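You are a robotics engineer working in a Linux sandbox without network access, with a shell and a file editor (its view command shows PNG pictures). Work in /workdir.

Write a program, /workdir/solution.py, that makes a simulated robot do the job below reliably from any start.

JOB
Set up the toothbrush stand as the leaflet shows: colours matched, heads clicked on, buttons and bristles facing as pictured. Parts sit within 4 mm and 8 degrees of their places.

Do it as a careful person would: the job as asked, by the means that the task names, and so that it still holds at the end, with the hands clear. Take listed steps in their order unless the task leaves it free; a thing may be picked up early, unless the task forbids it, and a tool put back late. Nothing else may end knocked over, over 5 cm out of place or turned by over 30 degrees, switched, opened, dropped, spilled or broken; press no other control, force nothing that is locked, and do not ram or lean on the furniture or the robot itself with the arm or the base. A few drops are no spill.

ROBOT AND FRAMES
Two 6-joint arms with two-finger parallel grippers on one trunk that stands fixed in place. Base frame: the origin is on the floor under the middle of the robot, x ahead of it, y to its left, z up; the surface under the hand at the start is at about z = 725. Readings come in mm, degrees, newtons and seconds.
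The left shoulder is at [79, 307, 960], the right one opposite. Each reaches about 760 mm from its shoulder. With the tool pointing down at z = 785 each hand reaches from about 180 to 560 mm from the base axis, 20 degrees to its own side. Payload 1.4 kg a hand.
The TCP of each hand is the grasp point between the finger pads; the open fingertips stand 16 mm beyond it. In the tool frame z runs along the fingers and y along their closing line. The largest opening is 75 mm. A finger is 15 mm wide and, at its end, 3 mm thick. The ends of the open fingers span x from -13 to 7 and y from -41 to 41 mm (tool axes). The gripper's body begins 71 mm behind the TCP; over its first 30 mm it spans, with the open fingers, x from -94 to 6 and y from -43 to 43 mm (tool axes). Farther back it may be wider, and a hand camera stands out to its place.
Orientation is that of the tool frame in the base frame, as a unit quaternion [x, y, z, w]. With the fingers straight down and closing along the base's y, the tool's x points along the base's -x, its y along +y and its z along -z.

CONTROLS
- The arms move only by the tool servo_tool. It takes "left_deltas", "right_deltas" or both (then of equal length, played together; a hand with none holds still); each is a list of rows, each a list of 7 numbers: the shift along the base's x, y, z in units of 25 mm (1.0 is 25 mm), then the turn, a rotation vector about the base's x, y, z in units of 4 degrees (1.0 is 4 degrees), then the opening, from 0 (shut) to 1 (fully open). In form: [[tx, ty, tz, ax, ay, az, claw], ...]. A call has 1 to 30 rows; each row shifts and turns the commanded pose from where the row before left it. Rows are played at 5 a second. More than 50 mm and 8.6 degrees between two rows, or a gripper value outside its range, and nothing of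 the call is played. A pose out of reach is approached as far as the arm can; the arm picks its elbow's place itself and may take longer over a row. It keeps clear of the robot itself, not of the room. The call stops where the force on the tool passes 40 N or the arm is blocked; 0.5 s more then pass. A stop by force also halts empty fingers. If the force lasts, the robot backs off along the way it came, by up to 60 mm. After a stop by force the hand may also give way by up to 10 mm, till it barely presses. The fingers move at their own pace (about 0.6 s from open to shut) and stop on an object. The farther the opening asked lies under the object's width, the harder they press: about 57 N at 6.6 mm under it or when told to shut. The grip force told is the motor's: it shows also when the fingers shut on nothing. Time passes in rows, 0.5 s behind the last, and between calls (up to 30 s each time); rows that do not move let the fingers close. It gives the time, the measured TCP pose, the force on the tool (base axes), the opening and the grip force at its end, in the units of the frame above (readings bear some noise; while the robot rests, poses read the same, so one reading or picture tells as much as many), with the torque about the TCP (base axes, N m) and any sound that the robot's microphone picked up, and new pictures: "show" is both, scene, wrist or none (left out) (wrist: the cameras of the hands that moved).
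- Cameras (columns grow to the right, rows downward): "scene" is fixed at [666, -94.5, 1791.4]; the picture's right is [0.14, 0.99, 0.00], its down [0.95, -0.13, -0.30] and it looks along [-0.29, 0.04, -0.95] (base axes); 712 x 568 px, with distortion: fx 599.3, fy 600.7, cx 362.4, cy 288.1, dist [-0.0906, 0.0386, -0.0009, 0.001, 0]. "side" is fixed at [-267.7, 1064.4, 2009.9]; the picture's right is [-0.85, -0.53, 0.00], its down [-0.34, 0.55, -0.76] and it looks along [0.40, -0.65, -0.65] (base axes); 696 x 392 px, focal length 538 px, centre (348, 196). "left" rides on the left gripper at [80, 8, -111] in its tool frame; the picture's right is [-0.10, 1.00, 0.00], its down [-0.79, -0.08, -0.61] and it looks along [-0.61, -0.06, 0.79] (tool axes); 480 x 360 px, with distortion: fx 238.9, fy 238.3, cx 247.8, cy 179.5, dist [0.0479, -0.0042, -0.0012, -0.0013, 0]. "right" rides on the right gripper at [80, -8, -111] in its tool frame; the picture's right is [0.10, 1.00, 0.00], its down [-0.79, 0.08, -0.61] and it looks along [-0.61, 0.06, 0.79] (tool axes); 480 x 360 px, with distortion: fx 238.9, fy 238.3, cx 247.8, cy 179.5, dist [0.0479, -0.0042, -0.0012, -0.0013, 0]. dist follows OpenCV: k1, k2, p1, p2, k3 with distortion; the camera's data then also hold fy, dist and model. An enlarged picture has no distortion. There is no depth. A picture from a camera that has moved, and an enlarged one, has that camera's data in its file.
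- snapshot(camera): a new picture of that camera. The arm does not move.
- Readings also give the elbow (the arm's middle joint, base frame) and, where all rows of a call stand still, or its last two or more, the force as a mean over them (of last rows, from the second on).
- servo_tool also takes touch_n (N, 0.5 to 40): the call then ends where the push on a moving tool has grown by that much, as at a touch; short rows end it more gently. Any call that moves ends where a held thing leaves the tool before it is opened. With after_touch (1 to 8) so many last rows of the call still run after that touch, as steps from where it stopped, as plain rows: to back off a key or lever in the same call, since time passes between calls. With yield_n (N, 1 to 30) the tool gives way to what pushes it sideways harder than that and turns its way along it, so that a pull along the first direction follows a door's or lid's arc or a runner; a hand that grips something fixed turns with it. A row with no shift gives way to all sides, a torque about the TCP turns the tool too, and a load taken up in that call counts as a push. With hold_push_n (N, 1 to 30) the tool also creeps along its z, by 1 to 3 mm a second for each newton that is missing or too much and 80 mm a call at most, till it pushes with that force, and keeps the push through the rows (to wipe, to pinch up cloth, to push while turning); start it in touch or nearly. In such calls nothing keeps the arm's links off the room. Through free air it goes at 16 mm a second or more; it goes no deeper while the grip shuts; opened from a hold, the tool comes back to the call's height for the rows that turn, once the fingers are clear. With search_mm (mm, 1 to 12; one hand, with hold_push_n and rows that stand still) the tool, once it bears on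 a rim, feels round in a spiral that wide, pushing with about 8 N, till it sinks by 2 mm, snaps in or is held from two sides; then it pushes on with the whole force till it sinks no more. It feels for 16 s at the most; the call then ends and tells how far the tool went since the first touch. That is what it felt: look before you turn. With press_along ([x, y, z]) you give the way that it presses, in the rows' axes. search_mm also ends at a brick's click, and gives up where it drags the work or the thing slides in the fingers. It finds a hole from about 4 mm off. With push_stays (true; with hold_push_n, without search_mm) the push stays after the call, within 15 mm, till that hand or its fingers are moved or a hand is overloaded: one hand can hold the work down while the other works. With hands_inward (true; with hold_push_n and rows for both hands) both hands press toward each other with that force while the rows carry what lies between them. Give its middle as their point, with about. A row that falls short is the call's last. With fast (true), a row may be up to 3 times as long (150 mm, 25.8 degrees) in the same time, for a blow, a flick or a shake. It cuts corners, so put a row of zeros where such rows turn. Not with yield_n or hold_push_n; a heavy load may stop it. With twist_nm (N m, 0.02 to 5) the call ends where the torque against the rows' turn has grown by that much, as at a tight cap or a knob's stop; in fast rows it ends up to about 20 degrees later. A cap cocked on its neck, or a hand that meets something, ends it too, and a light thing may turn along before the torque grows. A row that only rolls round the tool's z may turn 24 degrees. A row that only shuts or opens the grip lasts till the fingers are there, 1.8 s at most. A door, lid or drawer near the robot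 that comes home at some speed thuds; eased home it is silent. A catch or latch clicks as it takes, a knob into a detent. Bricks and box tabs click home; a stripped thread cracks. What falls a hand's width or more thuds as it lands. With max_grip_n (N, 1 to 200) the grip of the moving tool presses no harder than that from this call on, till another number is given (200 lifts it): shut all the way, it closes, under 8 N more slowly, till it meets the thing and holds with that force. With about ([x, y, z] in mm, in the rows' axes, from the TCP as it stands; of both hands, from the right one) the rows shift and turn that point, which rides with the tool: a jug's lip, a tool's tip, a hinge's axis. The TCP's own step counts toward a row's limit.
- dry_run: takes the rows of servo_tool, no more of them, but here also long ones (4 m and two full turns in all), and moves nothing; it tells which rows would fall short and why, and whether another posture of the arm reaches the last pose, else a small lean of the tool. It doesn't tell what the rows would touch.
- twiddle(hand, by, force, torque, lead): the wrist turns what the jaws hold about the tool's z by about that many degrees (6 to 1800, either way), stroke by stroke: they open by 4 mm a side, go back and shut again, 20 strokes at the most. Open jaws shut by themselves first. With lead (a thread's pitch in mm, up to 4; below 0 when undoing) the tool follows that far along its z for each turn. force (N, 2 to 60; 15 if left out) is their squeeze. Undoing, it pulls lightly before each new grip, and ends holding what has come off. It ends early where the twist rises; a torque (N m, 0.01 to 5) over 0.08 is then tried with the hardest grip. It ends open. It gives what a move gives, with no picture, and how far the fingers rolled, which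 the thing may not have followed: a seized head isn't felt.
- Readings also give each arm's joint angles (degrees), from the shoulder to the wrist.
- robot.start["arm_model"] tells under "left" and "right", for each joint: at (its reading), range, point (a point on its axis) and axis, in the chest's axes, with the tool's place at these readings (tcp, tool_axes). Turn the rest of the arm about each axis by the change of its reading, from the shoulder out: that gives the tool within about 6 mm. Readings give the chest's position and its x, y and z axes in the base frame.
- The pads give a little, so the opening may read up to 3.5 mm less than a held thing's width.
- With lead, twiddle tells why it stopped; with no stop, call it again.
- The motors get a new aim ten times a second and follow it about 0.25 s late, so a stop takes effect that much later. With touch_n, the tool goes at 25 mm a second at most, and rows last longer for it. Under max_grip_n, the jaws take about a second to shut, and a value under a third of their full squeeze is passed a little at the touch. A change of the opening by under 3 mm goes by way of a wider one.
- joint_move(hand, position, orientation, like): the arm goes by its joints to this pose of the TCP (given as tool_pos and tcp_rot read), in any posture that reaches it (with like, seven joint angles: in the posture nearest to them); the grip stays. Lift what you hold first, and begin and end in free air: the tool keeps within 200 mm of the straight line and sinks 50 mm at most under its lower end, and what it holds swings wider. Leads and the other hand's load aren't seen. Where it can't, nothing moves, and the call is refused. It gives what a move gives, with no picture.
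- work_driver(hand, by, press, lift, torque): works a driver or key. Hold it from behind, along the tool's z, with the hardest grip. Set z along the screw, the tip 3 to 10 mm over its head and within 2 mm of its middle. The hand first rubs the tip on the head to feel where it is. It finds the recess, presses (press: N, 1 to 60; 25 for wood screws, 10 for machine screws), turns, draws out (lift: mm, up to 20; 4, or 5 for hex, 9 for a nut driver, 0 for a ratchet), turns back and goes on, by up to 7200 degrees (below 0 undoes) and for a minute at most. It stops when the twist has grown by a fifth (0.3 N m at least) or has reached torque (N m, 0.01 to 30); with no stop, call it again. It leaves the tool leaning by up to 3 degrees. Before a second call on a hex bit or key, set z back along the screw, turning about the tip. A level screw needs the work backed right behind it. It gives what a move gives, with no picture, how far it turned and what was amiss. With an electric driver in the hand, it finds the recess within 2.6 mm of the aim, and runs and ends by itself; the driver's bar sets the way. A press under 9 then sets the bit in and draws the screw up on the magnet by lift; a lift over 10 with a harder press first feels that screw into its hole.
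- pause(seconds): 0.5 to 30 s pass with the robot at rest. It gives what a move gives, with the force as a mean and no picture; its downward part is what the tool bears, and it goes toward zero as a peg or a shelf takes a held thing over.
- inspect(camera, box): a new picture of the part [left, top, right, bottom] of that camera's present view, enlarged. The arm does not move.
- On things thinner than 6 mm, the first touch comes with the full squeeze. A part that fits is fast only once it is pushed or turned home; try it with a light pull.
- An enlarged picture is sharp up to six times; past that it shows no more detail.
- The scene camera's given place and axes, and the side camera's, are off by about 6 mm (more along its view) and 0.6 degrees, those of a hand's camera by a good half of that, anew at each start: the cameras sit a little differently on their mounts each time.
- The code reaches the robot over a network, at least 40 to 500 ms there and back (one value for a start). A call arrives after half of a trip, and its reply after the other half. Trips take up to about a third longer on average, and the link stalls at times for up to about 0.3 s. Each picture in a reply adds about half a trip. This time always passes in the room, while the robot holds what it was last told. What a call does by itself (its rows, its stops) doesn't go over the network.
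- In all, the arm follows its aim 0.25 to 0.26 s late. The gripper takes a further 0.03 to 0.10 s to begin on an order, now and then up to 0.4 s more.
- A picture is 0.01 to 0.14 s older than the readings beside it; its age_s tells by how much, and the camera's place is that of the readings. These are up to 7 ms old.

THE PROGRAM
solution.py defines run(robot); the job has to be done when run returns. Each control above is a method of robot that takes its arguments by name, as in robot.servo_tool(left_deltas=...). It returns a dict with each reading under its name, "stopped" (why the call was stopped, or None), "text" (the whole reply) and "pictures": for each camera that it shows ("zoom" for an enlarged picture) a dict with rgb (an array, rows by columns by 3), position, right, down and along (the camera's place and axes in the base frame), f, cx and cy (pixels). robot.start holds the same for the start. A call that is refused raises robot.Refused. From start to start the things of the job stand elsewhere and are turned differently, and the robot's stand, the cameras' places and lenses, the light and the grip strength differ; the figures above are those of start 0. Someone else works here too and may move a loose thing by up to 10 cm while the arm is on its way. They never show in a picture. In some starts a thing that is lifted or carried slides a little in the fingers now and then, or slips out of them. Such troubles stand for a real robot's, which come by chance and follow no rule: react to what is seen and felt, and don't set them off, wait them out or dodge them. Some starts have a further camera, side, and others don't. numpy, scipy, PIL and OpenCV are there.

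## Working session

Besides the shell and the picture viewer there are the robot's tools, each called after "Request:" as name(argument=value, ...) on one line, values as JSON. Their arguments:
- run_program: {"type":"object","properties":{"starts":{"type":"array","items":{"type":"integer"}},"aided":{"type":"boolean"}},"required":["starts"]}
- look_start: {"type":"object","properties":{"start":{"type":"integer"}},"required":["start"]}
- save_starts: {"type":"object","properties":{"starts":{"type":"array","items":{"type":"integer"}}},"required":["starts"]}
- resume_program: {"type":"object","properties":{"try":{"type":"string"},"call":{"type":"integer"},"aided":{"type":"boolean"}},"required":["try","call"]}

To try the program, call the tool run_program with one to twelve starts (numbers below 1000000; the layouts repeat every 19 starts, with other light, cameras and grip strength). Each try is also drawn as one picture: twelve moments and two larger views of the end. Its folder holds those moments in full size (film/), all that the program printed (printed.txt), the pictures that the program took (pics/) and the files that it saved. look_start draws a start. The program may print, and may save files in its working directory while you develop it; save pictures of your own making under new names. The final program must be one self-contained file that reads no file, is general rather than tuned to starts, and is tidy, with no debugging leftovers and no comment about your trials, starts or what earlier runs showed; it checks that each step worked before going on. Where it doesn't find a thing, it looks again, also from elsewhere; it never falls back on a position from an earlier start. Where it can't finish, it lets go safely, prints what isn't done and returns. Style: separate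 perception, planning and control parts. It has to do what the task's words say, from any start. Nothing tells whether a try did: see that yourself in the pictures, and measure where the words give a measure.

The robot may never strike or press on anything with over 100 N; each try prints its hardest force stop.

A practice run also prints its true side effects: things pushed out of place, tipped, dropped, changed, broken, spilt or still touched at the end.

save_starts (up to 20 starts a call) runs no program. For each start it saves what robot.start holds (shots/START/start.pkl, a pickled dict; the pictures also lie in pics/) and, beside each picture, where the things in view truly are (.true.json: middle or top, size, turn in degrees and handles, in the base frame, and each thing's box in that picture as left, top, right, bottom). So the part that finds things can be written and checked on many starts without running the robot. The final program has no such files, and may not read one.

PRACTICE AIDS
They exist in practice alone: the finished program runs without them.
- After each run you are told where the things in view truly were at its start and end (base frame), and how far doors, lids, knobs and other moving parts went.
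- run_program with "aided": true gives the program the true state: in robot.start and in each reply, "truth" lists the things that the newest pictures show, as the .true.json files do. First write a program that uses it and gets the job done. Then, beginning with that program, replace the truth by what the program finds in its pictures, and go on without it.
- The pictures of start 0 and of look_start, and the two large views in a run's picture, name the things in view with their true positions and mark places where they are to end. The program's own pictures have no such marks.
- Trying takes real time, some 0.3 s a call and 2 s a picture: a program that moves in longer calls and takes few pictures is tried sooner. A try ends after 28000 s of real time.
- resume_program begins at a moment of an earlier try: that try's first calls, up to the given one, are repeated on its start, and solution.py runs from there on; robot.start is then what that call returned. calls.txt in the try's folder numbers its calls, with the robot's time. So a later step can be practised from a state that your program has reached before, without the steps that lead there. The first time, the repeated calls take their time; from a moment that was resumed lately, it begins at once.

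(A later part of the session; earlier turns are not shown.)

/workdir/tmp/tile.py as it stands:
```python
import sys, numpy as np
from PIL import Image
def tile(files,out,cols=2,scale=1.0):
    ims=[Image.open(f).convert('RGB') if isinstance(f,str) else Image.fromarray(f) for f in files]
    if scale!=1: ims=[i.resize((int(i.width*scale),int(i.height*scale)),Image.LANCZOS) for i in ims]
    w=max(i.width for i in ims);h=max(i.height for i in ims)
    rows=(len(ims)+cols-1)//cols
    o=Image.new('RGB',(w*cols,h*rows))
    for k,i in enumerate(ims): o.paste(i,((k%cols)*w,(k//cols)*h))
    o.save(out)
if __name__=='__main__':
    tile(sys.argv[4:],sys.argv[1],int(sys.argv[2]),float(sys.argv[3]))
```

```bash
cd /workdir; cat src/50_scene.py
```

```text
# =====================================================================
# Perception, part 3: the scene. Known things are followed from picture to
# picture; unknown and missing ones are searched for by their colour.
# =====================================================================

# For each kind of thing: its solids, the colour to search for, and the yaws that look different.
KINDS = {
    'stand': (stand_solids, 'slate', 360), 'rack': (rack_solids, 'sky', 180), 'holder': (holder_solids, 'white', 180),
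    'beaker': (beaker_solids, 'yellow', 0), 'handle': (handle_solids, None, 0),
    'dispenser': (dispenser_solids, 'teal', 0), 'ring': (ring_solids, None, 0), 'head': (head_solids, 'white', 0),
    'leaflet': (leaflet_solids, None, 0),
}
FLOORS = {'stand': STAND_FLOOR, 'rack': RACK_FLOOR, 'holder': HOLDER_FLOOR}
PLAN_X, PLAN_Y = np.arange(100, 1000, 5.0), np.arange(-700, 700, 5.0)


class Thing(Node):
    def __init__(self, kind, label=None):
        solids, key, self.yaws = KINDS[kind]
        super().__init__(kind if label is None else f'{label} {kind}', np.eye(4),
                         solids=solids(label) if label in COLOURS else solids())
        self.kind, self.label, self.key = kind, label, key or label
        self.known, self.faced = False, kind not in ('handle', 'head')
        self.seen = self.missed = 0             # the last pictures that showed it, and that should have

    @property
    def shape(self):
        """The solids to look for; the button or bristles are left out while the front is unknown."""
        return self.solids if self.faced else self.solids[:-1]

    @property
    def lost(self):
        return not self.known or self.missed > self.seen

    def placed(self):
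        pose = self.pose
        return [(solid, pose) for solid in self.shape]


class Scene:
    def __init__(self, start):
        self.belief, self.hands, self.cameras, self.mounts = Belief(), {}, {}, {}
        for name in HANDS:
            self.hands[name] = self.belief.add(Hand(name, self._reading(start, name)), Hand.DEVIATION)
        for name, picture in start['pictures'].items():
            pose, hand = picture_pose(picture), self.hands.get(name)
            if hand:
                self.mounts[name] = pose = inverse(hand.reading) @ pose
            deviation = spread(2.2, 4.6, 0.3, 0.3) if hand else spread(5, 10, 0.6, 0.6)
            self.cameras[name] = self.belief.add(Node(name, pose, hand), deviation)
        labels = {'handle': COLOURS, 'ring': COLOURS, 'head': ('first', 'second', 'third')}
        things = [Thing(kind, label) for kind in KINDS for label in labels.get(kind, [None])]
        self.things = {thing.name: self.belief.add(thing, np.zeros(6)) for thing in things}
        self.lenses, self.samples = dict(start['pictures']), {name: [] for name in self.cameras}
        self.wood, self.count = {}, 0
        self.plan = np.zeros((3, len(PLAN_X), len(PLAN_Y)), np.float32)
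        self.read(start)

    @staticmethod
    def _reading(reply, name):
        return frame(Rotation.from_quat(reply[f'{name}_tcp_rot']).as_matrix(), reply[f'{name}_tool_pos'])

    def read(self, reply):
        for name, hand in self.hands.items():
            if f'{name}_tool_pos' in reply:
                hand.take_reading(self._reading(reply, name), self.belief)
                hand.opening = reply[f'{name}_width']

    def known(self, *kinds):
        return [thing for thing in self.things.values() if thing.known and (not kinds or thing.kind in kinds)]

    def see(self, name, picture, enlarged=False, search=True):
        """Takes in one picture of the named camera."""
        hand = self.hands.get(name)
        if hand:
            hand.take_reading(picture_pose(picture) @ inverse(self.mounts[name]), self.belief)
        if not enlarged and len(self.samples[name]) < 5:
            self.samples[name].append(picture)
            self.wood[name] = wood_colour(self.samples[name])
        if self.wood.get(name) is None:
            return None
        self.count += 1
        view = View(picture, self.cameras[name], self.wood[name])
        if hand and hand.held is None and not enlarged:
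            self._see_fingers(view, hand)
        for thing in self._in_view(view):
            self._follow(view, thing)
        for thing in self.things.values():
            if search and thing.lost and thing.parent is None and thing.kind != 'leaflet':
                self._search(view, thing)
            if not thing.faced and thing.seen == self.count:
                self._find_front(view, thing)
        if not enlarged and not self.things['leaflet'].known:
            self._map(view)
        return view

    # ----- following known things -----

    def _others(self, view, *but):
        """All solids except those of the given nodes, with their poses in the camera's frame."""
        back = inverse(view.camera.pose)
        placed = [item for node in (*self.hands.values(), *self.known()) if node not in but for item in node.placed()]
        return [(solid, back @ pose) for solid, pose in placed]

    def _in_view(self, view):
        """The known things in the picture, the clearest first."""
        back, weights = inverse(view.camera.pose), {}
        for thing in self.known():
            outline = Outline(view, thing.shape, back @ thing.pose, [])
            if len(outline):
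                outline = Outline(view, thing.shape, back @ thing.pose, self._others(view, thing))
                weights[thing] = len(outline) * (0.3 if thing.kind in ('head', 'ring', 'holder') else 1)
        return sorted((thing for thing in weights if weights[thing]), key=weights.get, reverse=True)

    def _see_fingers(self, view, hand):
        pose, jacobian = self.belief.relative(hand, view.camera)
        doubt = self.belief.doubt(hand, view.camera)
        match = Match(view, hand.fingers(), pose, doubt + np.diag(spread(0.3, 0.3, 0.1, 0.1) ** 2), [])
        if match.count > 20 and match.support > 0.7 and match.surprise < 25:
            self.belief.update(jacobian, *match.blurred(spread(0.4, 0.4, 0.5, 0.5)))

    def _follow(self, view, thing):
        pose, jacobian = self.belief.relative(thing, view.camera)
        doubt, others = self.belief.doubt(thing, view.camera), self._others(view, thing)
        match = Match(view, thing.shape, pose, doubt, others)
        if match.count < 12:
            return
        if match.support < 0.8 or match.surprise > 25:
            slack = self._slack(thing)
            wider = Match(view, thing.shape, pose, doubt + np.diag(slack ** 2), others)
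            if (wider.count >= 30 and wider.support > 0.75 and wider.surprise < 25
                    and (wider.support > match.support + 0.15 or match.surprise > 25)):
                self.belief.loosen(thing, slack)
                match = wider
        if match.surprise < 25 and match.support > (0.6 if match.certain else 0.75):
            self.belief.update(jacobian, *match.blurred(spread(0.15, 0.15, 0.08, 0.08)))
            if match.count >= 20:
                thing.seen = self.count
        elif match.count >= 20 and match.filled < 0.3:
            thing.missed = self.count

    @staticmethod
    def _slack(thing):
        """How far a thing may have been nudged, or have slid in the fingers, unnoticed."""
        if isinstance(thing.parent, Hand):
            return spread(3, 5, 5, 3)
        return spread(6, 0.3, 0.3, 4) if thing.parent is None else spread(1, 2, 2, 8)

    def _find_front(self, view, thing):
        """Turns the thing so that its button or bristles lie where the picture shows them."""
        mark, yaws = thing.solids[-1], np.arange(0, 360, 5)
        colour = 'white' if thing.kind == 'handle' else 'blue'
        poses = inverse(view.camera.pose) @ thing.pose @ turn('z', yaws)
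        spots = apply(poses, np.array([[0, mark.points[:, 1].min() + 1, mark.centre[2]]]))[:, 0]
        rays, pixels = unit(spots), view.project(spots)
        size = view.focal * 10 / spots[:, 2] * (rays * poses[:, :3, 1]).sum(1)
        hidden = first_hits(rays, self._others(view, thing))[0] < norm(spots)
        evidence = sample(view.share[colour], pixels) * ((size > 3) & view.contains(pixels) & ~hidden)
        if (evidence > 0.6).sum() >= 3:
            mean = np.sum(evidence ** 4 * np.exp(1j * yaws * DEG))
            if abs(mean) > 0.9 * np.sum(evidence ** 4):
                self.belief.hang(thing, thing.parent, turn('z', np.angle(mean) / DEG))
                self.belief.loosen(thing, spread(0, 0, 0, 10))
                thing.faced = True

    # ----- searching -----

    def floor_at(self, point, thing):
        """The height of what a thing at this point stands on."""
        for plate_ in self.known(*FLOORS):
            local = apply(inverse(plate_.pose), np.array([point]))[0]
            if thing.kind not in FLOORS and (np.abs(local[:2]) < plate_.solids[0].points[:, :2].max(0)).all():
                return TABLE_Z + FLOORS[plate_.kind]
        return TABLE_Z

    def _guesses(self, view, thing, blob):
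        """Poses in which a solid of the thing's key colour would cover the blob, with the overlap."""
        camera, area = view.camera.pose, cv2.contourArea(blob)
        moments = cv2.moments(blob)
        ray = camera[:3, :3] @ view.rays(np.array([moments['m10'], moments['m01']]) / moments['m00'])
        attitudes = turn('z', np.arange(0, max(thing.yaws, 1), 6))
        back, guesses = inverse(camera), []
        for solid in [solid for solid in thing.shape if solid.colour == thing.key and solid.traced]:
            poses, overlaps = [], []
            for attitude in attitudes if ray[2] < -0.1 else []:
                centre, floor = apply(attitude, solid.centre[None])[0], TABLE_Z
                for _ in range(2):
                    point = camera[:3, 3] + ray * (floor + centre[2] - camera[2, 3]) / ray[2]
                    floor = self.floor_at(point, thing)
                poses.append(shift(*(point - centre)) @ attitude)
                polygon = view.silhouette(solid, back @ poses[-1])
                shared = 0 if polygon is None else cv2.intersectConvexConvex(polygon, blob)[0]
                overlaps.append(shared and shared / (cv2.contourArea(polygon) + area - shared))
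                if not poses[1:] and (polygon is None or not 0.15 < area / cv2.contourArea(polygon) < 3):
                    break
            peaks = ndimage.maximum_filter1d(overlaps or [0], 9, mode='wrap')
            guesses += [(overlap, pose) for overlap, peak, pose in zip(overlaps, peaks, poses) if overlap == peak > 0.3]
        return guesses

    def _plausible(self, view, thing, pose):
        """Whether a thing can be there: on the table, and not inside another one."""
        if not (PLAN_X[0] < pose[0, 3] < PLAN_X[-1] and PLAN_Y[0] < pose[1, 3] < PLAN_Y[-1]):
            return False
        middle = apply(pose, thing.solids[0].centre[None])
        for other in self.known():
            local = apply(inverse(other.pose), middle)[0]
            if other is not thing and other.kind != 'holder' and not other.lost and any(
                    (solid.planes[:, :3] @ local + solid.planes[:, 3]).max() < 0 for solid in other.solids):
                return False
        angles = np.linspace(0, 2 * np.pi, 16, endpoint=False)
        size = np.abs(thing.solids[0].points[:, :2]).max(0) + (30 if thing.kind == 'handle' else 10)
        around = np.c_[np.c_[np.cos(angles), np.sin(angles)] * size * 1.3, np.zeros(16)]
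        pixels = view.project(apply(inverse(view.camera.pose) @ pose, around))
        return sample(view.share['wood'] + view.share['sky'], pixels).mean() > 0.3

    def _search(self, view, thing):
        if thing.kind == 'head' and not thing.seen:
            return
        others, back = self._others(view, thing), inverse(view.camera.pose)
        fingers = [(solid, pose) for solid, pose in others if solid.colour == 'dark' and solid.radius < 75]
        hidden = cv2.dilate(view.mask(fingers if view.camera.parent else []), np.ones((7, 7), np.uint8))
        guesses = [guess for blob in view.blobs(thing.key, hidden) for guess in self._guesses(view, thing, blob)]
        guesses = [guess for guess in guesses if self._plausible(view, thing, guess[1])]
        deviation = spread(14, 3 if thing.kind == 'handle' else 0.2, 0.1, 6)
        best, score = None, 0
        for _, pose in sorted(guesses, key=lambda guess: -guess[0])[:4]:
            carried = adjoint(inverse(back @ pose))
            doubt = carried @ self.belief.doubt(view.camera, None) @ carried.T
            match = Match(view, thing.shape, back @ pose, doubt + np.diag(deviation ** 2), others)
            if match.count >= (14 if thing.kind == 'ring' else 50) and match.support > 0.78 and match.filled > 0.6:
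                if match.support * match.count ** 0.25 > score:
                    best, score = (pose, match), match.support * match.count ** 0.25
        if best:
            pose, match = best
            self.belief.reset(thing, None, pose, deviation)
            self.belief.update(self.belief.relative(thing, view.camera)[1], match.information, match.pull)
            self._found(view, thing)

    def _found(self, view, thing):
        thing.known, thing.seen, thing.faced = True, self.count, thing.kind not in ('handle', 'head')
        if thing.kind == 'rack':
            self._find_heads(view, thing)

    def _find_heads(self, view, rack):
        """Turns the rack so that its heads stand where the picture shows them."""
        heads = [thing for thing in self.things.values() if thing.kind == 'head']
        places = [shift(x, RACK_Y, RACK_FLOOR) for x in RACK_X]
        axis = np.vstack([apply(place, np.array([(0, 0, z) for z in range(25, 70, 5)])) for place in places])
        pixels = view.project(apply(inverse(view.camera.pose) @ rack.pose @ turn('z', [0, 180]), axis))
        shown = sample(view.share['bristle'], pixels).mean(1)
        if abs(shown[0] - shown[1]) < 0.25 and any(head.parent is rack or not head.seen for head in heads):
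            rack.known = False
            return
        self.belief.hang(rack, None, turn('z', 180 * shown.argmax()))
        for head, place in zip(heads, places):
            if not head.seen:
                self.belief.reset(head, rack, place, spread(0.4, 0.3, 0.6, 6))
                head.known, head.faced, head.seen = True, True, self.count

    def settle(self, thing):
        """Takes in that a thing stands upright on what lies under it."""
        pose = thing.pose
        upright = shift(*pose[:2, 3], self.floor_at(pose[:3, 3], thing)) @ turn('z', yaw_of(pose))
        self.belief.pin(thing, None, upright, spread(1e3, 0.2, 0.2, 1e3))

    # ----- the table and the leaflet -----

    def _map(self, view):
        """Adds the picture to a plan of the table's plane: how often seen, as wood and as white."""
        points = np.stack(np.broadcast_arrays(PLAN_X[:, None], PLAN_Y, TABLE_Z), -1)
        seen = apply(inverse(view.camera.pose), points)
        pixels = view.project(seen).clip(-1, 2000)
        hidden = cv2.dilate(view.mask(self._others(view)), np.ones((5, 5), np.uint8))
        doubt = self.belief.doubt(view.camera, None)
        blur = np.trace(doubt[:3, :3]) + np.trace(doubt[3:5, 3:5]) * (norm(seen) ** 2 / (view.camera.pose[2, 3] - TABLE_Z)) ** 2
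        weight = (seen[..., 2] > 50) * view.contains(pixels) * (sample(hidden, pixels) == 0) * 100 / (100 + blur)
        self.plan += weight * np.stack([np.ones_like(weight), *(sample(view.share[c], pixels) for c in ('wood', 'white'))])

    def find_leaflet(self):
        """The leaflet's lower edge has white behind it, and wood before it and at both ends."""
        wood, white = self.plan[1:] / (self.plan[0] + 0.05)
        grid = np.stack(np.broadcast_arrays(np.arange(-55, 56)[:, None] * 5.0, np.arange(-55, 56) * 5.0, 0.0), -1)
        best = 0
        for yaw in range(0, 360, 3):
            x, y = np.moveaxis(apply(turn('z', -yaw), grid)[..., :2], -1, 0)
            behind, before = (np.abs(x) < 205) & (0 < y) & (y < 50), (np.abs(x) < 205) & (-30 < y) & (y < 0)
            ends = (np.abs(np.abs(x) - 230) < 15) & (-10 < y) & (y < 25)
            score = sum(cv2.filter2D(image, -1, (part / part.sum()).astype(np.float32), borderType=cv2.BORDER_CONSTANT)
                        for image, part in ((white - wood, behind), (wood - white, before), (wood - white, ends)))
            if score.max() > best:
                best, (i, j) = score.max(), np.unravel_index(score.argmax(), score.shape)
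                pose = shift(PLAN_X[i], PLAN_Y[j], TABLE_Z) @ turn('z', yaw)
        if best > 1.4:
            self.belief.reset(self.things['leaflet'], None, pose, np.zeros(6))
            self.things['leaflet'].known = True
        return best
```

```bash
cd /workdir; cat src/60_reach.py src/70_driver.py
```

```text
# =====================================================================
# Planning, part 1: clearances, grasps and ways through the air.
# =====================================================================

FAR = 25.0                                  # clearances are not told apart beyond this
STRAIGHT_ELBOW = np.arctan2(FOREARM[1], FOREARM[0]) / DEG - 90
HEADINGS, TILTS = np.arange(0, 360, 10), np.arange(-90, 91, 10)
BACK_OFF = 45.0
# For each kind: width, opening for the approach, place of the axis along the pads, heights of the fingertips.
GRIPS = {'handle': (27, 41, 0, (54, 72, 92)), 'dispenser': (28, 42, 0, (44, 62, 78)),
         'beaker': (50, 66, 0, (32, 46, 58)), 'head': (13.6, 28, 11, (7.5,)), 'ring': (18, 32, 15, (1.8,)),
         'stand': (37.4, 52, 10, (STAND_FLOOR + 4,))}


def distances(points, solid, poses):
    """For each pose of a solid, its distance from the nearest of the points."""
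    result, reach = np.full(len(poses), FAR), solid.radius + FAR
    if len(poses):
        centres = apply(poses, solid.centre[None])[:, 0]
        points = points[((points > centres.min(0) - reach) & (points < centres.max(0) + reach)).all(1)]
        for first in range(0, len(poses), 400):
            rows, columns = np.nonzero(cdist(centres[first:first + 400], points) < reach)
            rows += first
            local = np.einsum('ni,nij->nj', points[columns] - poses[rows, :3, 3], poses[rows, :3, :3])
            np.minimum.at(result, rows, (local @ solid.bounds[:, :3].T + solid.bounds[:, 3]).max(1))
    return result


def cloud_of(placed):
    return np.vstack([np.zeros((0, 3))] + [apply(pose, solid.cloud) for solid, pose in placed])


def clearance(points, placed, floor=TABLE_Z):
    """How far solids at stacks of poses stay from the points and the floor. Fingertips may come 3 mm closer."""
    return np.min([np.minimum(distances(points, solid, poses), apply(poses, solid.points)[..., 2].min(1) - floor)
                   + 3 * (solid.colour == 'dark' and solid.traced) for solid, poses in placed], axis=0)


def strain(joints):
    """Cost of a posture: it grows toward the joints' ends and the straight elbow, and is inf too near them."""
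    low = np.maximum(JOINT_LOW, np.where(np.arange(6) == 2, STRAIGHT_ELBOW + 8, -180))
    room = np.minimum(joints - low, JOINT_HIGH - joints).min(-1)
    cost = np.square(np.maximum(1 - room / 20, 0)) + np.square(joints[..., 4:] / (90, 150)).sum(-1)
    return np.where(room > 3, cost, np.inf)


def crowding(gaps):
    return np.where(gaps > 4, 2 * np.square(np.maximum(1 - gaps / 16, 0)), np.inf)


@functools.cache
def grasps(kind):
    """Tool poses in a thing's frame, by heading, tilt and height, with the thing's axis between the pads."""
    _, _, along, heights = GRIPS[kind]
    across = (1 + 3.6 * np.clip(TILTS / 25, -1, 1)) * along / 15
    poses = turn('y', 180 - TILTS) @ shift(-across, 0, -along)
    tip = FINGER_SOLIDS[1][0].points
    lowest = apply(poses, tip[tip[:, 2] > 14])[..., 2].min(1)
    return turn('z', HEADINGS)[:, None, None] @ shift(z=np.array(heights) - lowest[:, None]) @ poses[:, None]


def retreats(tools, rise=None):
    """The poses along which the open hand comes and goes; with rise, also those of the lift."""
    poses = [tools @ shift(z=-back) for back in (0, BACK_OFF / 2, BACK_OFF)]
    return poses + ([] if rise is None else [shift(z=rise) @ tools])


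def grasp_costs(thing, around=()):
    """Cost of each grasp by itself: it must clear the thing, its button or bristles, and what is around it."""
    width, opening = GRIPS[thing.kind][:2]
    tools = grasps(thing.kind).reshape(-1, 4, 4)
    points = cloud_of([(solid, np.eye(4)) for solid in thing.solids] + list(around))
    gaps = np.min([clearance(points, [(solid, poses) for solid in hand_solids('left')[:3]]
                             + placed_fingers(poses, opening + 2), -np.inf) for poses in retreats(tools)], axis=0)
    costs = np.where(gaps > 3, 0, np.inf)
    if thing.kind in ('handle', 'head'):
        mark = thing.solids[-1].cloud
        if not thing.faced:
            mark = apply(turn('z', np.arange(0, 360, 30)), mark).reshape(-1, 3)
        least = {'handle': 0.5, 'head': -2.6}[thing.kind]
        gaps = np.min([distances(mark, *item) for item in placed_fingers(tools, width - 2)], axis=0)
        costs += np.where(gaps > least, 0.3 * np.maximum(1 - (gaps - least) / 3, 0), np.inf)
    costs = costs.reshape(grasps(thing.kind).shape[:3])
    weight = 1.0 if thing.kind in ('head', 'ring') else 0.5
    return costs + weight * np.minimum(np.square((TILTS - 18) / 28), 4)[:, None]


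class Space:
    """The room in which one arm moves: all things but the given ones, and the other arm."""

    def __init__(self, scene, name, *but):
        self.hand = scene.hands[name]
        self.points = cloud_of([item for thing in scene.known() if thing not in but and not thing.rides_on(self.hand)
                                for item in thing.placed()] + scene.hands[OTHER[name]].placed())

    def gaps(self, joints, opening, load=None):
        placed = self.hand.placed(joints, opening)
        tools = placed[len(ARM_SOLIDS)][1]
        carried = [(solid, tools @ load.local) for solid in load.solids] if load else []
        return clearance(self.points, placed + carried)

    def costs(self, tools, opening, rise, costs):
        """Adds to the costs of grasps at these tool poses what it takes to reach them, come, go and lift."""
        costs, shape = np.array(costs, float).ravel(), np.shape(costs)
        joints = [self.hand.joints_for(poses) for poses in retreats(tools.reshape(-1, 4, 4), rise)]
        costs += np.max([strain(each) for each in joints], axis=0)
        gaps = np.full(len(costs), FAR)
        for each in joints:
            alive = np.isfinite(costs) & (gaps > 4)
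            if alive.any():
                gaps[alive] = np.minimum(gaps[alive], self.gaps(each[alive], opening))
        return (costs + crowding(gaps)).reshape(shape)

    def _steps(self, corners):
        """Joint angles along straight lines between corners, close enough together to be checked."""
        pieces = [corners[:1]]
        for a, b in zip(corners, corners[1:]):
            count = int(np.abs(b - a) @ (9, 8, 6, 4, 3, 2) / 14) + 1
            pieces.append(np.linspace(a, b, count + 1)[1:])
        return np.vstack(pieces)

    def way(self, goal, opening, load=None, margin=14.0):
        """A short way to the goal's joint angles that keeps the margin, except where its ends do not."""
        ends = np.array([self.hand.joints, goal])
        tools, least = self.hand.frames_at(ends)[-1], self.gaps(ends, opening, load)
        random = np.random.default_rng(0)
        rises = np.r_[0, 25, 50, 80, 120, 170, 230]
        corners = []
        for joints, tool in zip(ends, tools):
            inward = unit((ARM_BASE[self.hand.name] - tool[:3, 3]) * (1, 1, 0))
            lifted = self.hand.joints_for(frame(position=rises[:, None] * UP) @ tool)
            drawn = self.hand.joints_for(frame(position=rises[1:, None] * (UP + 0.7 * inward)) @ tool)
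            backed = self.hand.joints_for(tool @ shift(z=-rises[1:5]))
            raised = joints + rises[2:, None] * (0, -0.12, 0, 0.04, 0, 0)
            every = np.vstack([lifted, drawn, backed, raised])
            corners.append(np.vstack([joints, every[1:][np.isfinite(strain(every[1:]))]]))
        routes = [np.array([ends[0], a, b, ends[1]]) for a in corners[0] for b in corners[1]]
        for _ in range(300):
            a, b = (each[random.integers(len(each))] for each in corners)
            middle = (a + b) / 2 + random.normal((0, -12, 0, 0, 0, 0), (12, 15, 15, 20, 15, 15))
            if np.isfinite(strain(middle)):
                routes.append(np.array([ends[0], a, middle, b, ends[1]]))
        lengths = [norm(np.diff(route, axis=0) * (9, 8, 6, 4, 3, 2)).sum() + 60 * len(route) for route in routes]
        for index in np.argsort(lengths):
            steps = self._steps(routes[index])
            places = self.hand.frames_at(steps)[-1][:, :3, 3]
            need = np.minimum(margin, (least - 2.5 + 0.25 * cdist(places, tools[:, :3, 3])).min(1))
            if all((self.gaps(steps[part], opening, load) >= need[part]).all()
                   for part in (slice(2, None, 4), slice(None))):
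                return steps
        return None


# =====================================================================
# Control, part 1: the driver turns true tool poses into rows, and hands
# every reply to the scene.
# =====================================================================

OPEN, SHUT = 75.0, 0.0
STIFFNESS = np.array([80, 80, 80, 10, 10, 10]) * 1000.0     # of the joints, N mm per radian


class Driver:
    def __init__(self, robot, scene):
        self.robot, self.scene, self.reply = robot, scene, robot.start
        self.aim = {name: hand.reading for name, hand in scene.hands.items()}
        self.trail = {name: np.zeros((2, 3)) for name in HANDS}   # from reading to aim, in free air
        self.claw = {name: hand.opening for name, hand in scene.hands.items()}

    def aim_for(self, name, pose, force=None):
        """The command that brings the tool to a true pose, pushing with a force (N, base axes) at its origin."""
        reading = self.scene.hands[name].reading_for(pose)
        if force is not None:
            joints = arm_joints(name, reading)[0]
            torques = arm_jacobian(name, joints)[:3].T @ (reading[:3, :3].T @ force)
            reading = arm_frames(name, joints + torques / STIFFNESS / DEG)[-1]
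        return moved(reading, *self.trail[name])

    def _rows(self, name, aims, pace):
        rows, claw = [], float(np.clip(self.claw[name] / OPEN, 0, 1))
        for aim in aims:
            offset, rotation = gap_between(self.aim[name], aim)
            count = int(max(norm(offset) / pace, norm(rotation) / np.clip(pace / 4, 2, 8)) + 0.999) or 1
            rows += [[*map(float, offset / count / 25), *map(float, rotation / count / 4), claw]] * count
            self.aim[name] = aim
        return rows + [[0.0] * 6 + [claw]]

    def play(self, aims, pace, free=True, **options):
        """Plays the aims of one hand or both; returns why the robot stopped, or None."""
        rows = {name: self._rows(name, path, pace) for name, path in aims.items()}
        length = max(map(len, rows.values()))
        rows = {name: part + part[-1:] * (length - len(part)) for name, part in rows.items()}
        for first in range(0, length, 30):
            self.reply = self.robot.servo_tool(
                **{f'{name}_deltas': part[first:first + 30] for name, part in rows.items()}, **options)
            self.scene.read(self.reply)
            if self.reply['stopped']:
                break
        for name in aims:
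            reading = self.scene.hands[name].reading
            if self.reply['stopped'] or 'out of reach' in self.reply['text']:
                self.aim[name], self.trail[name] = reading, np.zeros((2, 3))
            elif free:
                change = gap_between(reading, self.aim[name]) - self.trail[name]
                self.trail[name] += change * (1 if norm(change[0]) > 8 else 0.4)
        return self.reply['stopped']

    def move(self, name, poses, pace=35.0, **options):
        return self.play({name: [self.aim_for(name, pose) for pose in poses]}, pace, **options)

    def grip(self, name, opening, **options):
        self.claw[name] = opening
        self.play({name: []}, 1.0, free=False, **options)
        return self.scene.hands[name].opening

    def look(self, camera, search=True):
        reply = self.robot.snapshot(camera=camera)
        self.scene.lenses[camera] = picture = reply['pictures'][camera]
        return self.scene.see(camera, picture, search=search)

    def look_closely(self, camera, points):
        """An enlarged picture of these points, if the camera has them in view."""
        lens = self.scene.lenses[camera]
        seen = apply(inverse(self.scene.cameras[camera].pose), points)
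        if seen[:, 2].min() < 20:
            return None
        pixels = (lens['cx'], lens['cy']) + lens['f'] * seen[:, :2] / seen[:, 2:]
        size = np.array(lens['rgb'].shape[1::-1])
        middle = (pixels.min(0) + pixels.max(0)) / 2
        half = size * np.clip((np.ptp(pixels, axis=0) / size).max() / 2 + 0.03, 1 / 12, 1 / 3)
        if (middle < 0).any() or (middle > size).any():
            return None
        middle = middle.clip(half, size - half)
        reply = self.robot.inspect(camera=camera, box=[int(v) for v in (*(middle - half), *(middle + half))])
        return self.scene.see(camera, reply['pictures']['zoom'], enlarged=True, search=False)
```

```bash
cd /workdir; cat dev/load.py dev/harness.py dev/exp1.py dev/layout.py
```

```text
import os; os.environ['OMP_NUM_THREADS']=os.environ['OPENBLAS_NUM_THREADS']='1'
import glob,sys,types,os
sys.path.insert(0,'/workdir/tmp')
def source(): return ''.join(open(f).read() for f in sorted(glob.glob('/workdir/src/*.py')))
S=types.ModuleType('S'); sys.modules['S']=S
for f in sorted(glob.glob('/workdir/src/*.py')): exec(compile(open(f).read(),f,'exec'),S.__dict__)
globals().update({k:v for k,v in S.__dict__.items() if not k.startswith('__')})
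import pickle,json
from PIL import Image
from tile import tile
np.set_printoptions(precision=2,suppress=True,linewidth=200)
def overlay(view,items,k=2):
    "items: (match,pose)"
    im=cv2.resize(view.rgb.astype('u1'),None,fx=k,fy=k,interpolation=cv2.INTER_CUBIC)
    for m,pose in items:
        if not m.count: continue
        px=view.project(apply(pose,m.outline.points))
        for p,f in zip(px,m.found):
            cv2.circle(im,tuple(int(v) for v in ((p+.5)*k-.5)*16),12,(0,255,255) if f else (255,0,0),-1,cv2.LINE_AA,4)
    return im
SHOW=dict(wood=(200,160,110),green=(0,200,0),orange=(255,100,0),purple=(160,0,220),yellow=(255,255,0),teal=(0,160,160),blue=(0,0,255),white=(255,255,255),sky=(130,200,255),slate=(80,80,120),black=(20,20,20))
def classes(v): return (sum(v.share[c][...,None]*np.float32(k) for c,k in SHOW.items())+(1-sum(v.share[c] for c in SHOW))[...,None]*np.float32((255,0,130))).astype('u1')
"Development wrapper: records calls, draws overlays, logs."
import sys; sys.path.insert(0,'/workdir/dev')
from load import *
import time,traceback,builtins
class Rec:
    def __init__(s,robot):
        s.r=robot; s.start=robot.start; s.Refused=robot.Refused; s.f=open('calls.pkl','wb'); s.n=0; s.clock=0; s.last=robot.start
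        s._keep('start',{},robot.start)
    def _keep(s,name,k,r):
        q=dict(r); q['pictures']={c:dict(p,rgb=cv2.imencode('.png',p['rgb'])[1]) for c,p in (r.get('pictures') or {}).items()}
        pickle.dump((name,k,q),s.f); s.f.flush()
    def __getattr__(s,name):
        def call(**k):
            r=getattr(s.r,name)(**k); s.n+=1; s._keep(name,k,r); s.last=r; s.clock=r.get('clock',s.clock)
            if name=='servo_tool':
                extra=[l for l in r['text'].split('\n') if l.split(':')[0] not in s.start and 'allow' not in l and 'mean force' not in l and not l.startswith('truth')]
                if extra or r['stopped']: log('   !!',r['stopped'] or '',extra)
            return r
        return call
class Replay:
    class Refused(Exception): pass
    class End(BaseException): pass
    def __init__(s,folder):
        s.f=open(folder+'/calls.pkl','rb'); s.n=s.clock=0; s.start=s.last=s._next('start')
    def _next(s,name):
        try: n,k,r=pickle.load(s.f)
        except EOFError: raise s.End('end')
        if n!=name: raise s.End(f'deviates at {s.n}: {name} for {n}')
        for p in r['pictures'].values(): p['rgb']=cv2.imdecode(p['rgb'],1)
        return r
    def __getattr__(s,name):
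        def call(**k): s.n+=1; s.last=s._next(name); s.clock=s.last.get('clock',s.clock); return s.last
        return call
G=types.SimpleNamespace(robot=None,file=None,matches=[],draw=True,verbose=True)
def log(*a):
    r=G.robot; print(f"[{r.n} {r.clock:.0f}s]",*a,file=G.file,flush=True)
def patch():
    M=S.Match; follow=S.Scene._follow; see=S.Scene.see
    class Spy(M):
        def __init__(m,view,solids,pose,doubt,others):
            M.__init__(m,view,solids,pose,doubt,others); m.pose=pose@from_twist(m.twist); G.matches.append(m)
    S.Match=Spy
    def f(sc,view,thing):
        G.matches=[]; follow(sc,view,thing)
        ms=[m for m in G.matches if m.count]
        if ms:
            m=max(ms,key=lambda m:m.support); G.items.append((m,m.pose))
            G.notes.append(f"{(thing.label or '')[:2]}{thing.kind[:4]}:{m.count}/{m.support:.2f}/{m.surprise:.0f}"+('w' if m is not ms[0] else '')+('' if thing.seen==sc.count else ' MISS' if thing.missed==sc.count else ' -'))
    S.Scene._follow=f
    def s(sc,name,picture,enlarged=False,**k):
        G.items=[];G.notes=[]; v=see(sc,name,picture,enlarged,**k)
        if v is not None:
            if G.verbose: log('      see',name,'z' if enlarged else '',' '.join(G.notes))
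            if G.draw: Image.fromarray(overlay(v,G.items,1.5 if not enlarged else 1)).save(f'ov/{G.robot.n:04d}_{name}.jpg',quality=88)
        return v
    S.Scene.see=s
def begin(robot):
    G.robot=robot if isinstance(robot,Replay) else Rec(robot); G.file=open('log.txt','w'); os.makedirs('ov',exist_ok=True); patch(); return G.robot
def true_of(thing,reply=None):
    key={'stand':'toothbrush stand','holder':'handle holder','rack':'brush head rack','dispenser':'toothpaste dispenser','beaker':'rinsing beaker','handle':'toothbrush handle','ring':'marker ring','head':'brush head'}[thing.kind]
    T=(reply or G.robot.last).get('truth') or []
    T=T['things'] if isinstance(T,dict) else T
    c=[t for t in T if t['name']==key]
    if not c: return None
    t=min(c,key=lambda t:norm(np.array(t['centre'])-apply(thing.pose,thing.solids[0].centre[None])[0]))
    return {k:t[k] for k in ('centre','yaw','tilt','foot_top_z')}
import sys; sys.path.insert(0,'/workdir/dev')
from harness import *
def run(robot):
    robot=begin(robot)
    try: job(robot)
    except Exception: log(traceback.format_exc()); print(traceback.format_exc())
def job(robot):
    sc=S.Scene(robot.start); d=S.Driver(robot,sc); B=sc.belief; T=sc.things
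    for n in ('scene','left','right'): sc.see(n,robot.start['pictures'][n])
    d.claw=dict(left=0,right=0)
    def both(x,y,z,hd,t): d.play({h:[d.aim_for(h,tool_pose((x,k*y,z),k*hd,t))] for h,k in (('left',1),('right',-1))},35)
    for p in [(330,150,1000,-25,5),(300,380,1000,10,0),(321,300,1020,0,20)]:
        both(*p); d.look('left'); d.look('right')
    d.look('scene'); sc.find_leaflet()
    for t in sc.known('handle'): sc.settle(t)
    log([t.name for t in T.values() if t.lost])
    def rel(a,b,target):
        P=inverse(b.pose@target)@a.pose; C=np.sqrt(np.diag(B.doubt(a,b)))
        return f"rel {P[:3,3]} rot {to_twist(P)[3:]/DEG} sd {C[:3]} {C[3:]/DEG}"
    def state(h): r=d.reply; return f"F {r.get(h+'_mean force') or r[h+'_force']} M {r[h+'_moment']} w {r[h+'_width']} g {r[h+'_gripper_force']} lag {np.r_[gap_between(sc.hands[h].reading,d.aim[h])]}"
    def ball(P,zs,r=15): return apply(P,np.array([(x,y,z) for x in(-r,r) for y in (-r,r) for z in zs]))
    def up(h,z=990):
        P=sc.hands[h].pose; return moved(P,(0,0,max(0,z-P[2,3])))
    def over(h,P,z):
        H=sc.hands[h]; A=up(h,z); Bp=moved(P,(0,0,max(0,z-P[2,3]))); qa,qb=arm_joints(h,A)[0],arm_joints(h,Bp)[0]
        n=int(max(norm(A[:3,3]-Bp[:3,3])/25,np.abs(qa-qb).max()/5))+1
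        d.move(h,[A]+[arm_frames(h,qa+(qb-qa)*k/n)[-1] for k in range(1,n+1)]+[P])
    def align(h,goal,focus,tol,tries=4,wide=True,say=None):
        H=sc.hands[h]
        for i in range(tries):
            if wide and i==0: d.look(h)
            d.look_closely(h,focus())
            o,r=gap_between(H.pose,goal()); log('   align',o,r,say() if say else '')
            if norm(o)<tol and norm(r)<1.2: return
            d.move(h,[goal()],pace=8)
    def pick(h,t,heading,tilt,z,opening,zs,high):
        H=sc.hands[h]; d.claw[h]=opening
        goal=lambda back=0: moved(tool_pose(t.pose[:3,3]+(0,0,z),heading,tilt)@(shift(-4.5,0,-15) if t.kind=='ring' else np.eye(4)),(0,0,0))@shift(z=-back)
        over(h,goal(75),high); d.look(h); d.move(h,[goal(35)],pace=20)
        align(h,lambda:goal(35),lambda:ball(t.pose,zs),2.)
        d.move(h,[goal()],pace=10); align(h,goal,lambda:ball(t.pose,zs),1.,2,wide=False)
        w=d.grip(h,0); log('gripped',t.name,state(h)); B.hang(t,H); B.loosen(t,spread(1,.5,1,2)); H.held=t
        d.look_closely(h,ball(t.pose,zs)); log('   in hand',t.local[:3,3],true_of(t))
        for k in (8,25): d.move(h,[moved(H.pose,(0,0,k))],pace=8); log('   lift',state(h))
        B.loosen(t,spread(1,1,1,2)); d.look(h); d.look_closely(h,ball(t.pose,zs)); log('   in hand',t.local[:3,3],true_of(t))
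    def place(h,t,base,target,clear,zs,high,forces,heading=None,tol=.8):
        H=sc.hands[h]
        if heading is not None:
            a=H.pose[:3,1]; target=target@turn('z',heading-(np.arctan2(a[1],a[0])/DEG-90)+yaw_of(t.pose)-yaw_of(base.pose@target))
        goal=lambda k=0: base.pose@target@shift(z=k)@inverse(t.local)
        focus=lambda: np.vstack([ball(t.pose,zs),ball(base.pose@target,[clear-12])])
        say=lambda: rel(t,base,target)
        over(h,goal(clear+25),high); B.loosen(t,spread(.5,.5,.5,1)); d.look(h); d.move(h,[goal(clear)],pace=10)
        align(h,lambda:goal(clear),focus,tol,5,say=say)
        d.look_closely('scene',focus()); log('   scene',say())
        for k in (clear/2,0):
            d.move(h,[goal(k)],pace=4,free=False); d.look_closely(h,focus()); log('   down',k,say(),state(h),true_of(t))
        for f in forces:
            d.play({h:[d.aim_for(h,goal(),np.array([0,0,-f]))]},4,free=False); B.loosen(t,spread(.5,1,1,1)); d.look_closely(h,focus()); log('   push',f,say(),state(h),true_of(t))
            if 'click' in d.reply['text']: break
        d.move(h,[goal()],pace=8,free=False)
        d.grip(h,H.opening+20); B.hang(t,base); H.held=None; B.loosen(t,spread(1.5,2,2,3))
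        d.move(h,[H.pose@shift(z=-40)],pace=10); d.look(h); d.look_closely(h,ball(t.pose,zs)); log('placed',t.name,say(),true_of(t),true_of(base))
        d.move(h,[H.pose@shift(z=-40)],pace=20)
    st=T['stand']
    for c,hd,tl in (('green',-45,10),('purple',-50,35)):
        t=T[c+' handle']; pick('left',t,hd,tl,88,50,(0,148),960); place('left',t,st,shift(SOCKET_X[c],0,STAND_FLOOR),30,(0,90),990,(3,))
    over('left',tool_pose((300,380,1000),10,10),1000)
    for c,hd,tl,hd2 in (('green',-20,15,45),('purple',-10,40,25)):
        t=T[c+' ring']; pick('right',t,hd,tl,2,40,(0,8),930); place('right',t,T[c+' handle'],shift(z=SHOULDER_Z),30,(0,8),930,(2,5,10),hd2)
    for n,c,hd,tl in (('first','green',25,15),('third','purple',0,40)):
        t=T[n+' head']; pick('right',t,hd,tl,18,30,(0,71),900); place('right',t,T[c+' handle'],shift(z=NECK_Z),23,(0,71),960,(3,6,10,15,20),tol=.5)
    d.move('right',[up('right',1000)])
from load import *
from calib import truth_things,nodes_from_truth
LEAF={0:(680,-50,-96),1:(665,-10,-87),2:(655,-45,-90),3:(680,50,-87),4:(740,-70,-96),5:(750,-15,-96),6:(588,15,-84),7:(770,-65,-93),8:(778,5,-90),9:(823,28,-90),10:(638,-180,-86),13:(722,155,-90),14:(825,-60,-93),18:(665,-23,-90)}
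def scene_from_truth(s):
    st=pickle.load(open(f'/workdir/shots/{s}/start.pkl','rb')); sc=Scene(st); rings=iter(COLOURS); heads=iter(('first','second','third')); seen=[]
    for n in nodes_from_truth(truth_things(s)):
        if any(n.name==m.name and norm(n.pose[:3,3]-m.pose[:3,3])<4 for m in seen): continue
        seen.append(n); k=n.name.split()[0]
        name=f'{n.name.split()[1]} handle' if k=='handle' else f'{next(rings)} ring' if k=='ring' else f'{next(heads)} head' if k=='head' else k
        t=sc.things[name]; t.local=n.pose; t.known=t.faced=True; t.seen=1
    far=max(apply(t.pose,t.solids[0].points)[:,0].max() for t in sc.known() if abs(t.pose[1,3])<250)
    x,y,a=LEAF.get(s%19,(far+30,0,-90)); t=sc.things['leaflet']; t.local=shift(x,y,TABLE_Z)@turn('z',a); t.known=True
    for h,k in (('left',1),('right',-1)): sc.hands[h].take_reading(tool_pose((230,k*500,1030),k*45,20),sc.belief)
    return sc
if __name__=='__main__':
    import time
    sc=scene_from_truth(0)
    for n in ('green handle','first head','green ring','dispenser','beaker'):
        t=sc.things[n]; t0=time.time(); c=grasp_costs(t); t1=time.time()
        sp=Space(sc,'left' if n in('green handle','dispenser') else 'right',t); t2=time.time(); c2=sp.costs(t.pose@grasps(t.kind),GRIPS[t.kind][1],25,c)
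        print(n,f'{t1-t0:.2f} {t2-t1:.2f} {time.time()-t2:.2f}',len(sp.points),np.isfinite(c).sum(),np.isfinite(c2).sum())
        if n in('green handle','first head'):
            for k in range(7,17): print(f'{TILTS[k]:4d}','  '.join(''.join('#' if np.isfinite(c2[i,k,j]) else '+' if np.isfinite(c[i,k,j]) else '.' for i in range(36)) for j in range(c.shape[2])))
    t0=time.time(); w=sp.way(sp.hand.joints_for(tool_pose((430,-300,790),0,20)),40); print(len(w),time.time()-t0)
```

```bash
cd /workdir; ls shots/0 shots/0/pics; cat dev/calib.py; python3 tmp/tile.py tmp/lay_a.png 3 0.85 shots/{0,1,2,3,4,5}/pics/*scene.png; python3 tmp/tile.py tmp/lay_b.png 3 0.85 shots/{6,7,8,9,10,11}/pics/*scene.png;  python3 tmp/tile.py tmp/lay_c.png 3 0.85 shots/{12,13,14,15,16,17}/pics/*scene.png
```

```text
shots/0:
pics
start.pkl

shots/0/pics:
000_left.json
000_left.png
000_left.true.json
000_right.json
000_right.png
000_right.true.json
000_scene.json
000_scene.png
000_scene.true.json
000_side.json
000_side.png
000_side.true.json
from load import *
def truth_things(s):
    seen={}
    for cam in ('scene','left','right','side'):
        for k in (s%19,s%19+19):
            for th in json.load(open(f'/workdir/shots/{k}/pics/000_{cam}.true.json'))['things']: seen[th['name'],tuple(th['centre'])]=th
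    return list(seen.values())
def tpose(t): return shift(t['centre'][0],t['centre'][1],t['foot_top_z'][0])@turn('z',t['yaw'])
def nodes_from_truth(T):
    out=[]; holder=[tpose(t) for t in T if t['name']=='handle holder'][0]
    for t in T:
        n=t['name']; P=tpose(t)
        if n=='toothbrush handle':
            c={1:'green',0:'purple',-1:'orange'}[round((inverse(holder)@P)[0,3]/65)]; out.append(Node('handle '+c,P,None,handle_solids(c)))
        elif n=='marker ring': out.append(Node('ring',P,None,ring_solids('green')))
        elif n=='brush head': out.append(Node('head',P@shift(y=2.5),None,head_solids()))
        elif n!='leaflet':
            k={'toothbrush stand':'stand','handle holder':'holder','brush head rack':'rack','toothpaste dispenser':'dispenser','rinsing beaker':'beaker'}[n]
            out.append(Node(k,P,None,getattr(S,k+'_solids')()))
    order=['stand','rack','beaker','handle','holder','dispenser','ring','head']
    return sorted(out,key=lambda n:order.index(n.name.split()[0]))
def read_pose(r,h): return frame(Rotation.from_quat(r[h+'_tcp_rot']).as_matrix(),r[h+'_tool_pos'])
def grip_solids(r,h,pic):
    M=inverse(picture_pose(pic))@read_pose(r,h); w=r[h+'_width']/2
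    return [(s,M) for s in gripper_solids()]+[(s,M@shift(y=k*w)) for k in (1,-1) for s in finger_solids(k)]
def fit_picture(view,pic,things,extra,dev=(8,8,3,3),passes=2,odev=(.35,.15,.1,.35)):
    b=Belief(); cam=b.add(Node('cam',picture_pose(pic)),spread(*dev))
    out=[]
    for ps in range(passes):
        ns=[Node(t.name,t.local,None,t.solids) for t in things]
        if ps:
            b=Belief(); cam=b.add(Node('cam',cam.local),spread(2,2,.7,.7))
        for n in ns: b.add(n,spread(*odev))
        out=[]
        back=inverse(cam.pose)
        cnt=[len(Outline(view,n.solids,back@n.pose,extra))*(.3 if n.name in('head','holder','ring') else 1) for n in ns]
        for i in np.argsort(cnt)[::-1]:
            n,t=ns[i],things[i]
            if not cnt[i]: continue
            back=inverse(cam.pose); oth=extra+[(s,back@o.pose) for o in ns if o is not n for s in o.solids]
            pose,J=b.relative(n,cam); C=J@b.covariance@J.T
            m=Match(view,n.solids,pose,C,oth)
            if n.name=='ring' and m.count and not getattr(t,'sure',0):
                ms={c:Match(view,ring_solids(c),pose,C,oth) for c in COLOURS}; c=max(ms,key=lambda c:ms[c].support); m=ms[c]
                if m.support>.8: t.solids=n.solids=ring_solids(c); t.sure=1
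            if m.count and m.support>.55 and m.surprise<25: b.update(J,m.information,m.pull)
            if m.count: out.append((n,m,pose@from_twist(m.twist)))
    return b,cam,out
if __name__=='__main__':
    s=int(sys.argv[2]); D=pickle.load(open(f'/workdir/runs/{sys.argv[1]}_start{s}/data.pkl','rb')); things=nodes_from_truth(truth_things(s)); ims=[]
    import time
    for sh in D['shots']:
        if sh['name'] not in sys.argv[3:]: continue
        h='left' if sh['name'][0]=='l' or sh['name'].endswith('left') else 'right'
        st=pickle.load(open(f'/workdir/shots/{s}/start.pkl','rb'))
        wood=wood_colour([st['pictures'][h]]+[x['pic'] for x in D['shots'] if x['name'].endswith(h) or x['name'][0]==h[0]])
        t=time.time(); v=View(sh['pic'],None,wood); t1=time.time(); b,cam,out=fit_picture(v,sh['pic'],things,grip_solids(sh['read'],h,sh['pic']))
        d,w=gap_between(picture_pose(sh['pic']),cam.pose)
        print(sh['name'],f'{t1-t:.2f} {time.time()-t1:.2f}s',d,w,[(n.name,m.count,round(float(m.support),2),int(m.surprise)) for n,m,p in out])
        ims.append(overlay(v,[(m,p) for n,m,p in out]))
    tile(ims,'/workdir/tmp/a.png',2)
```

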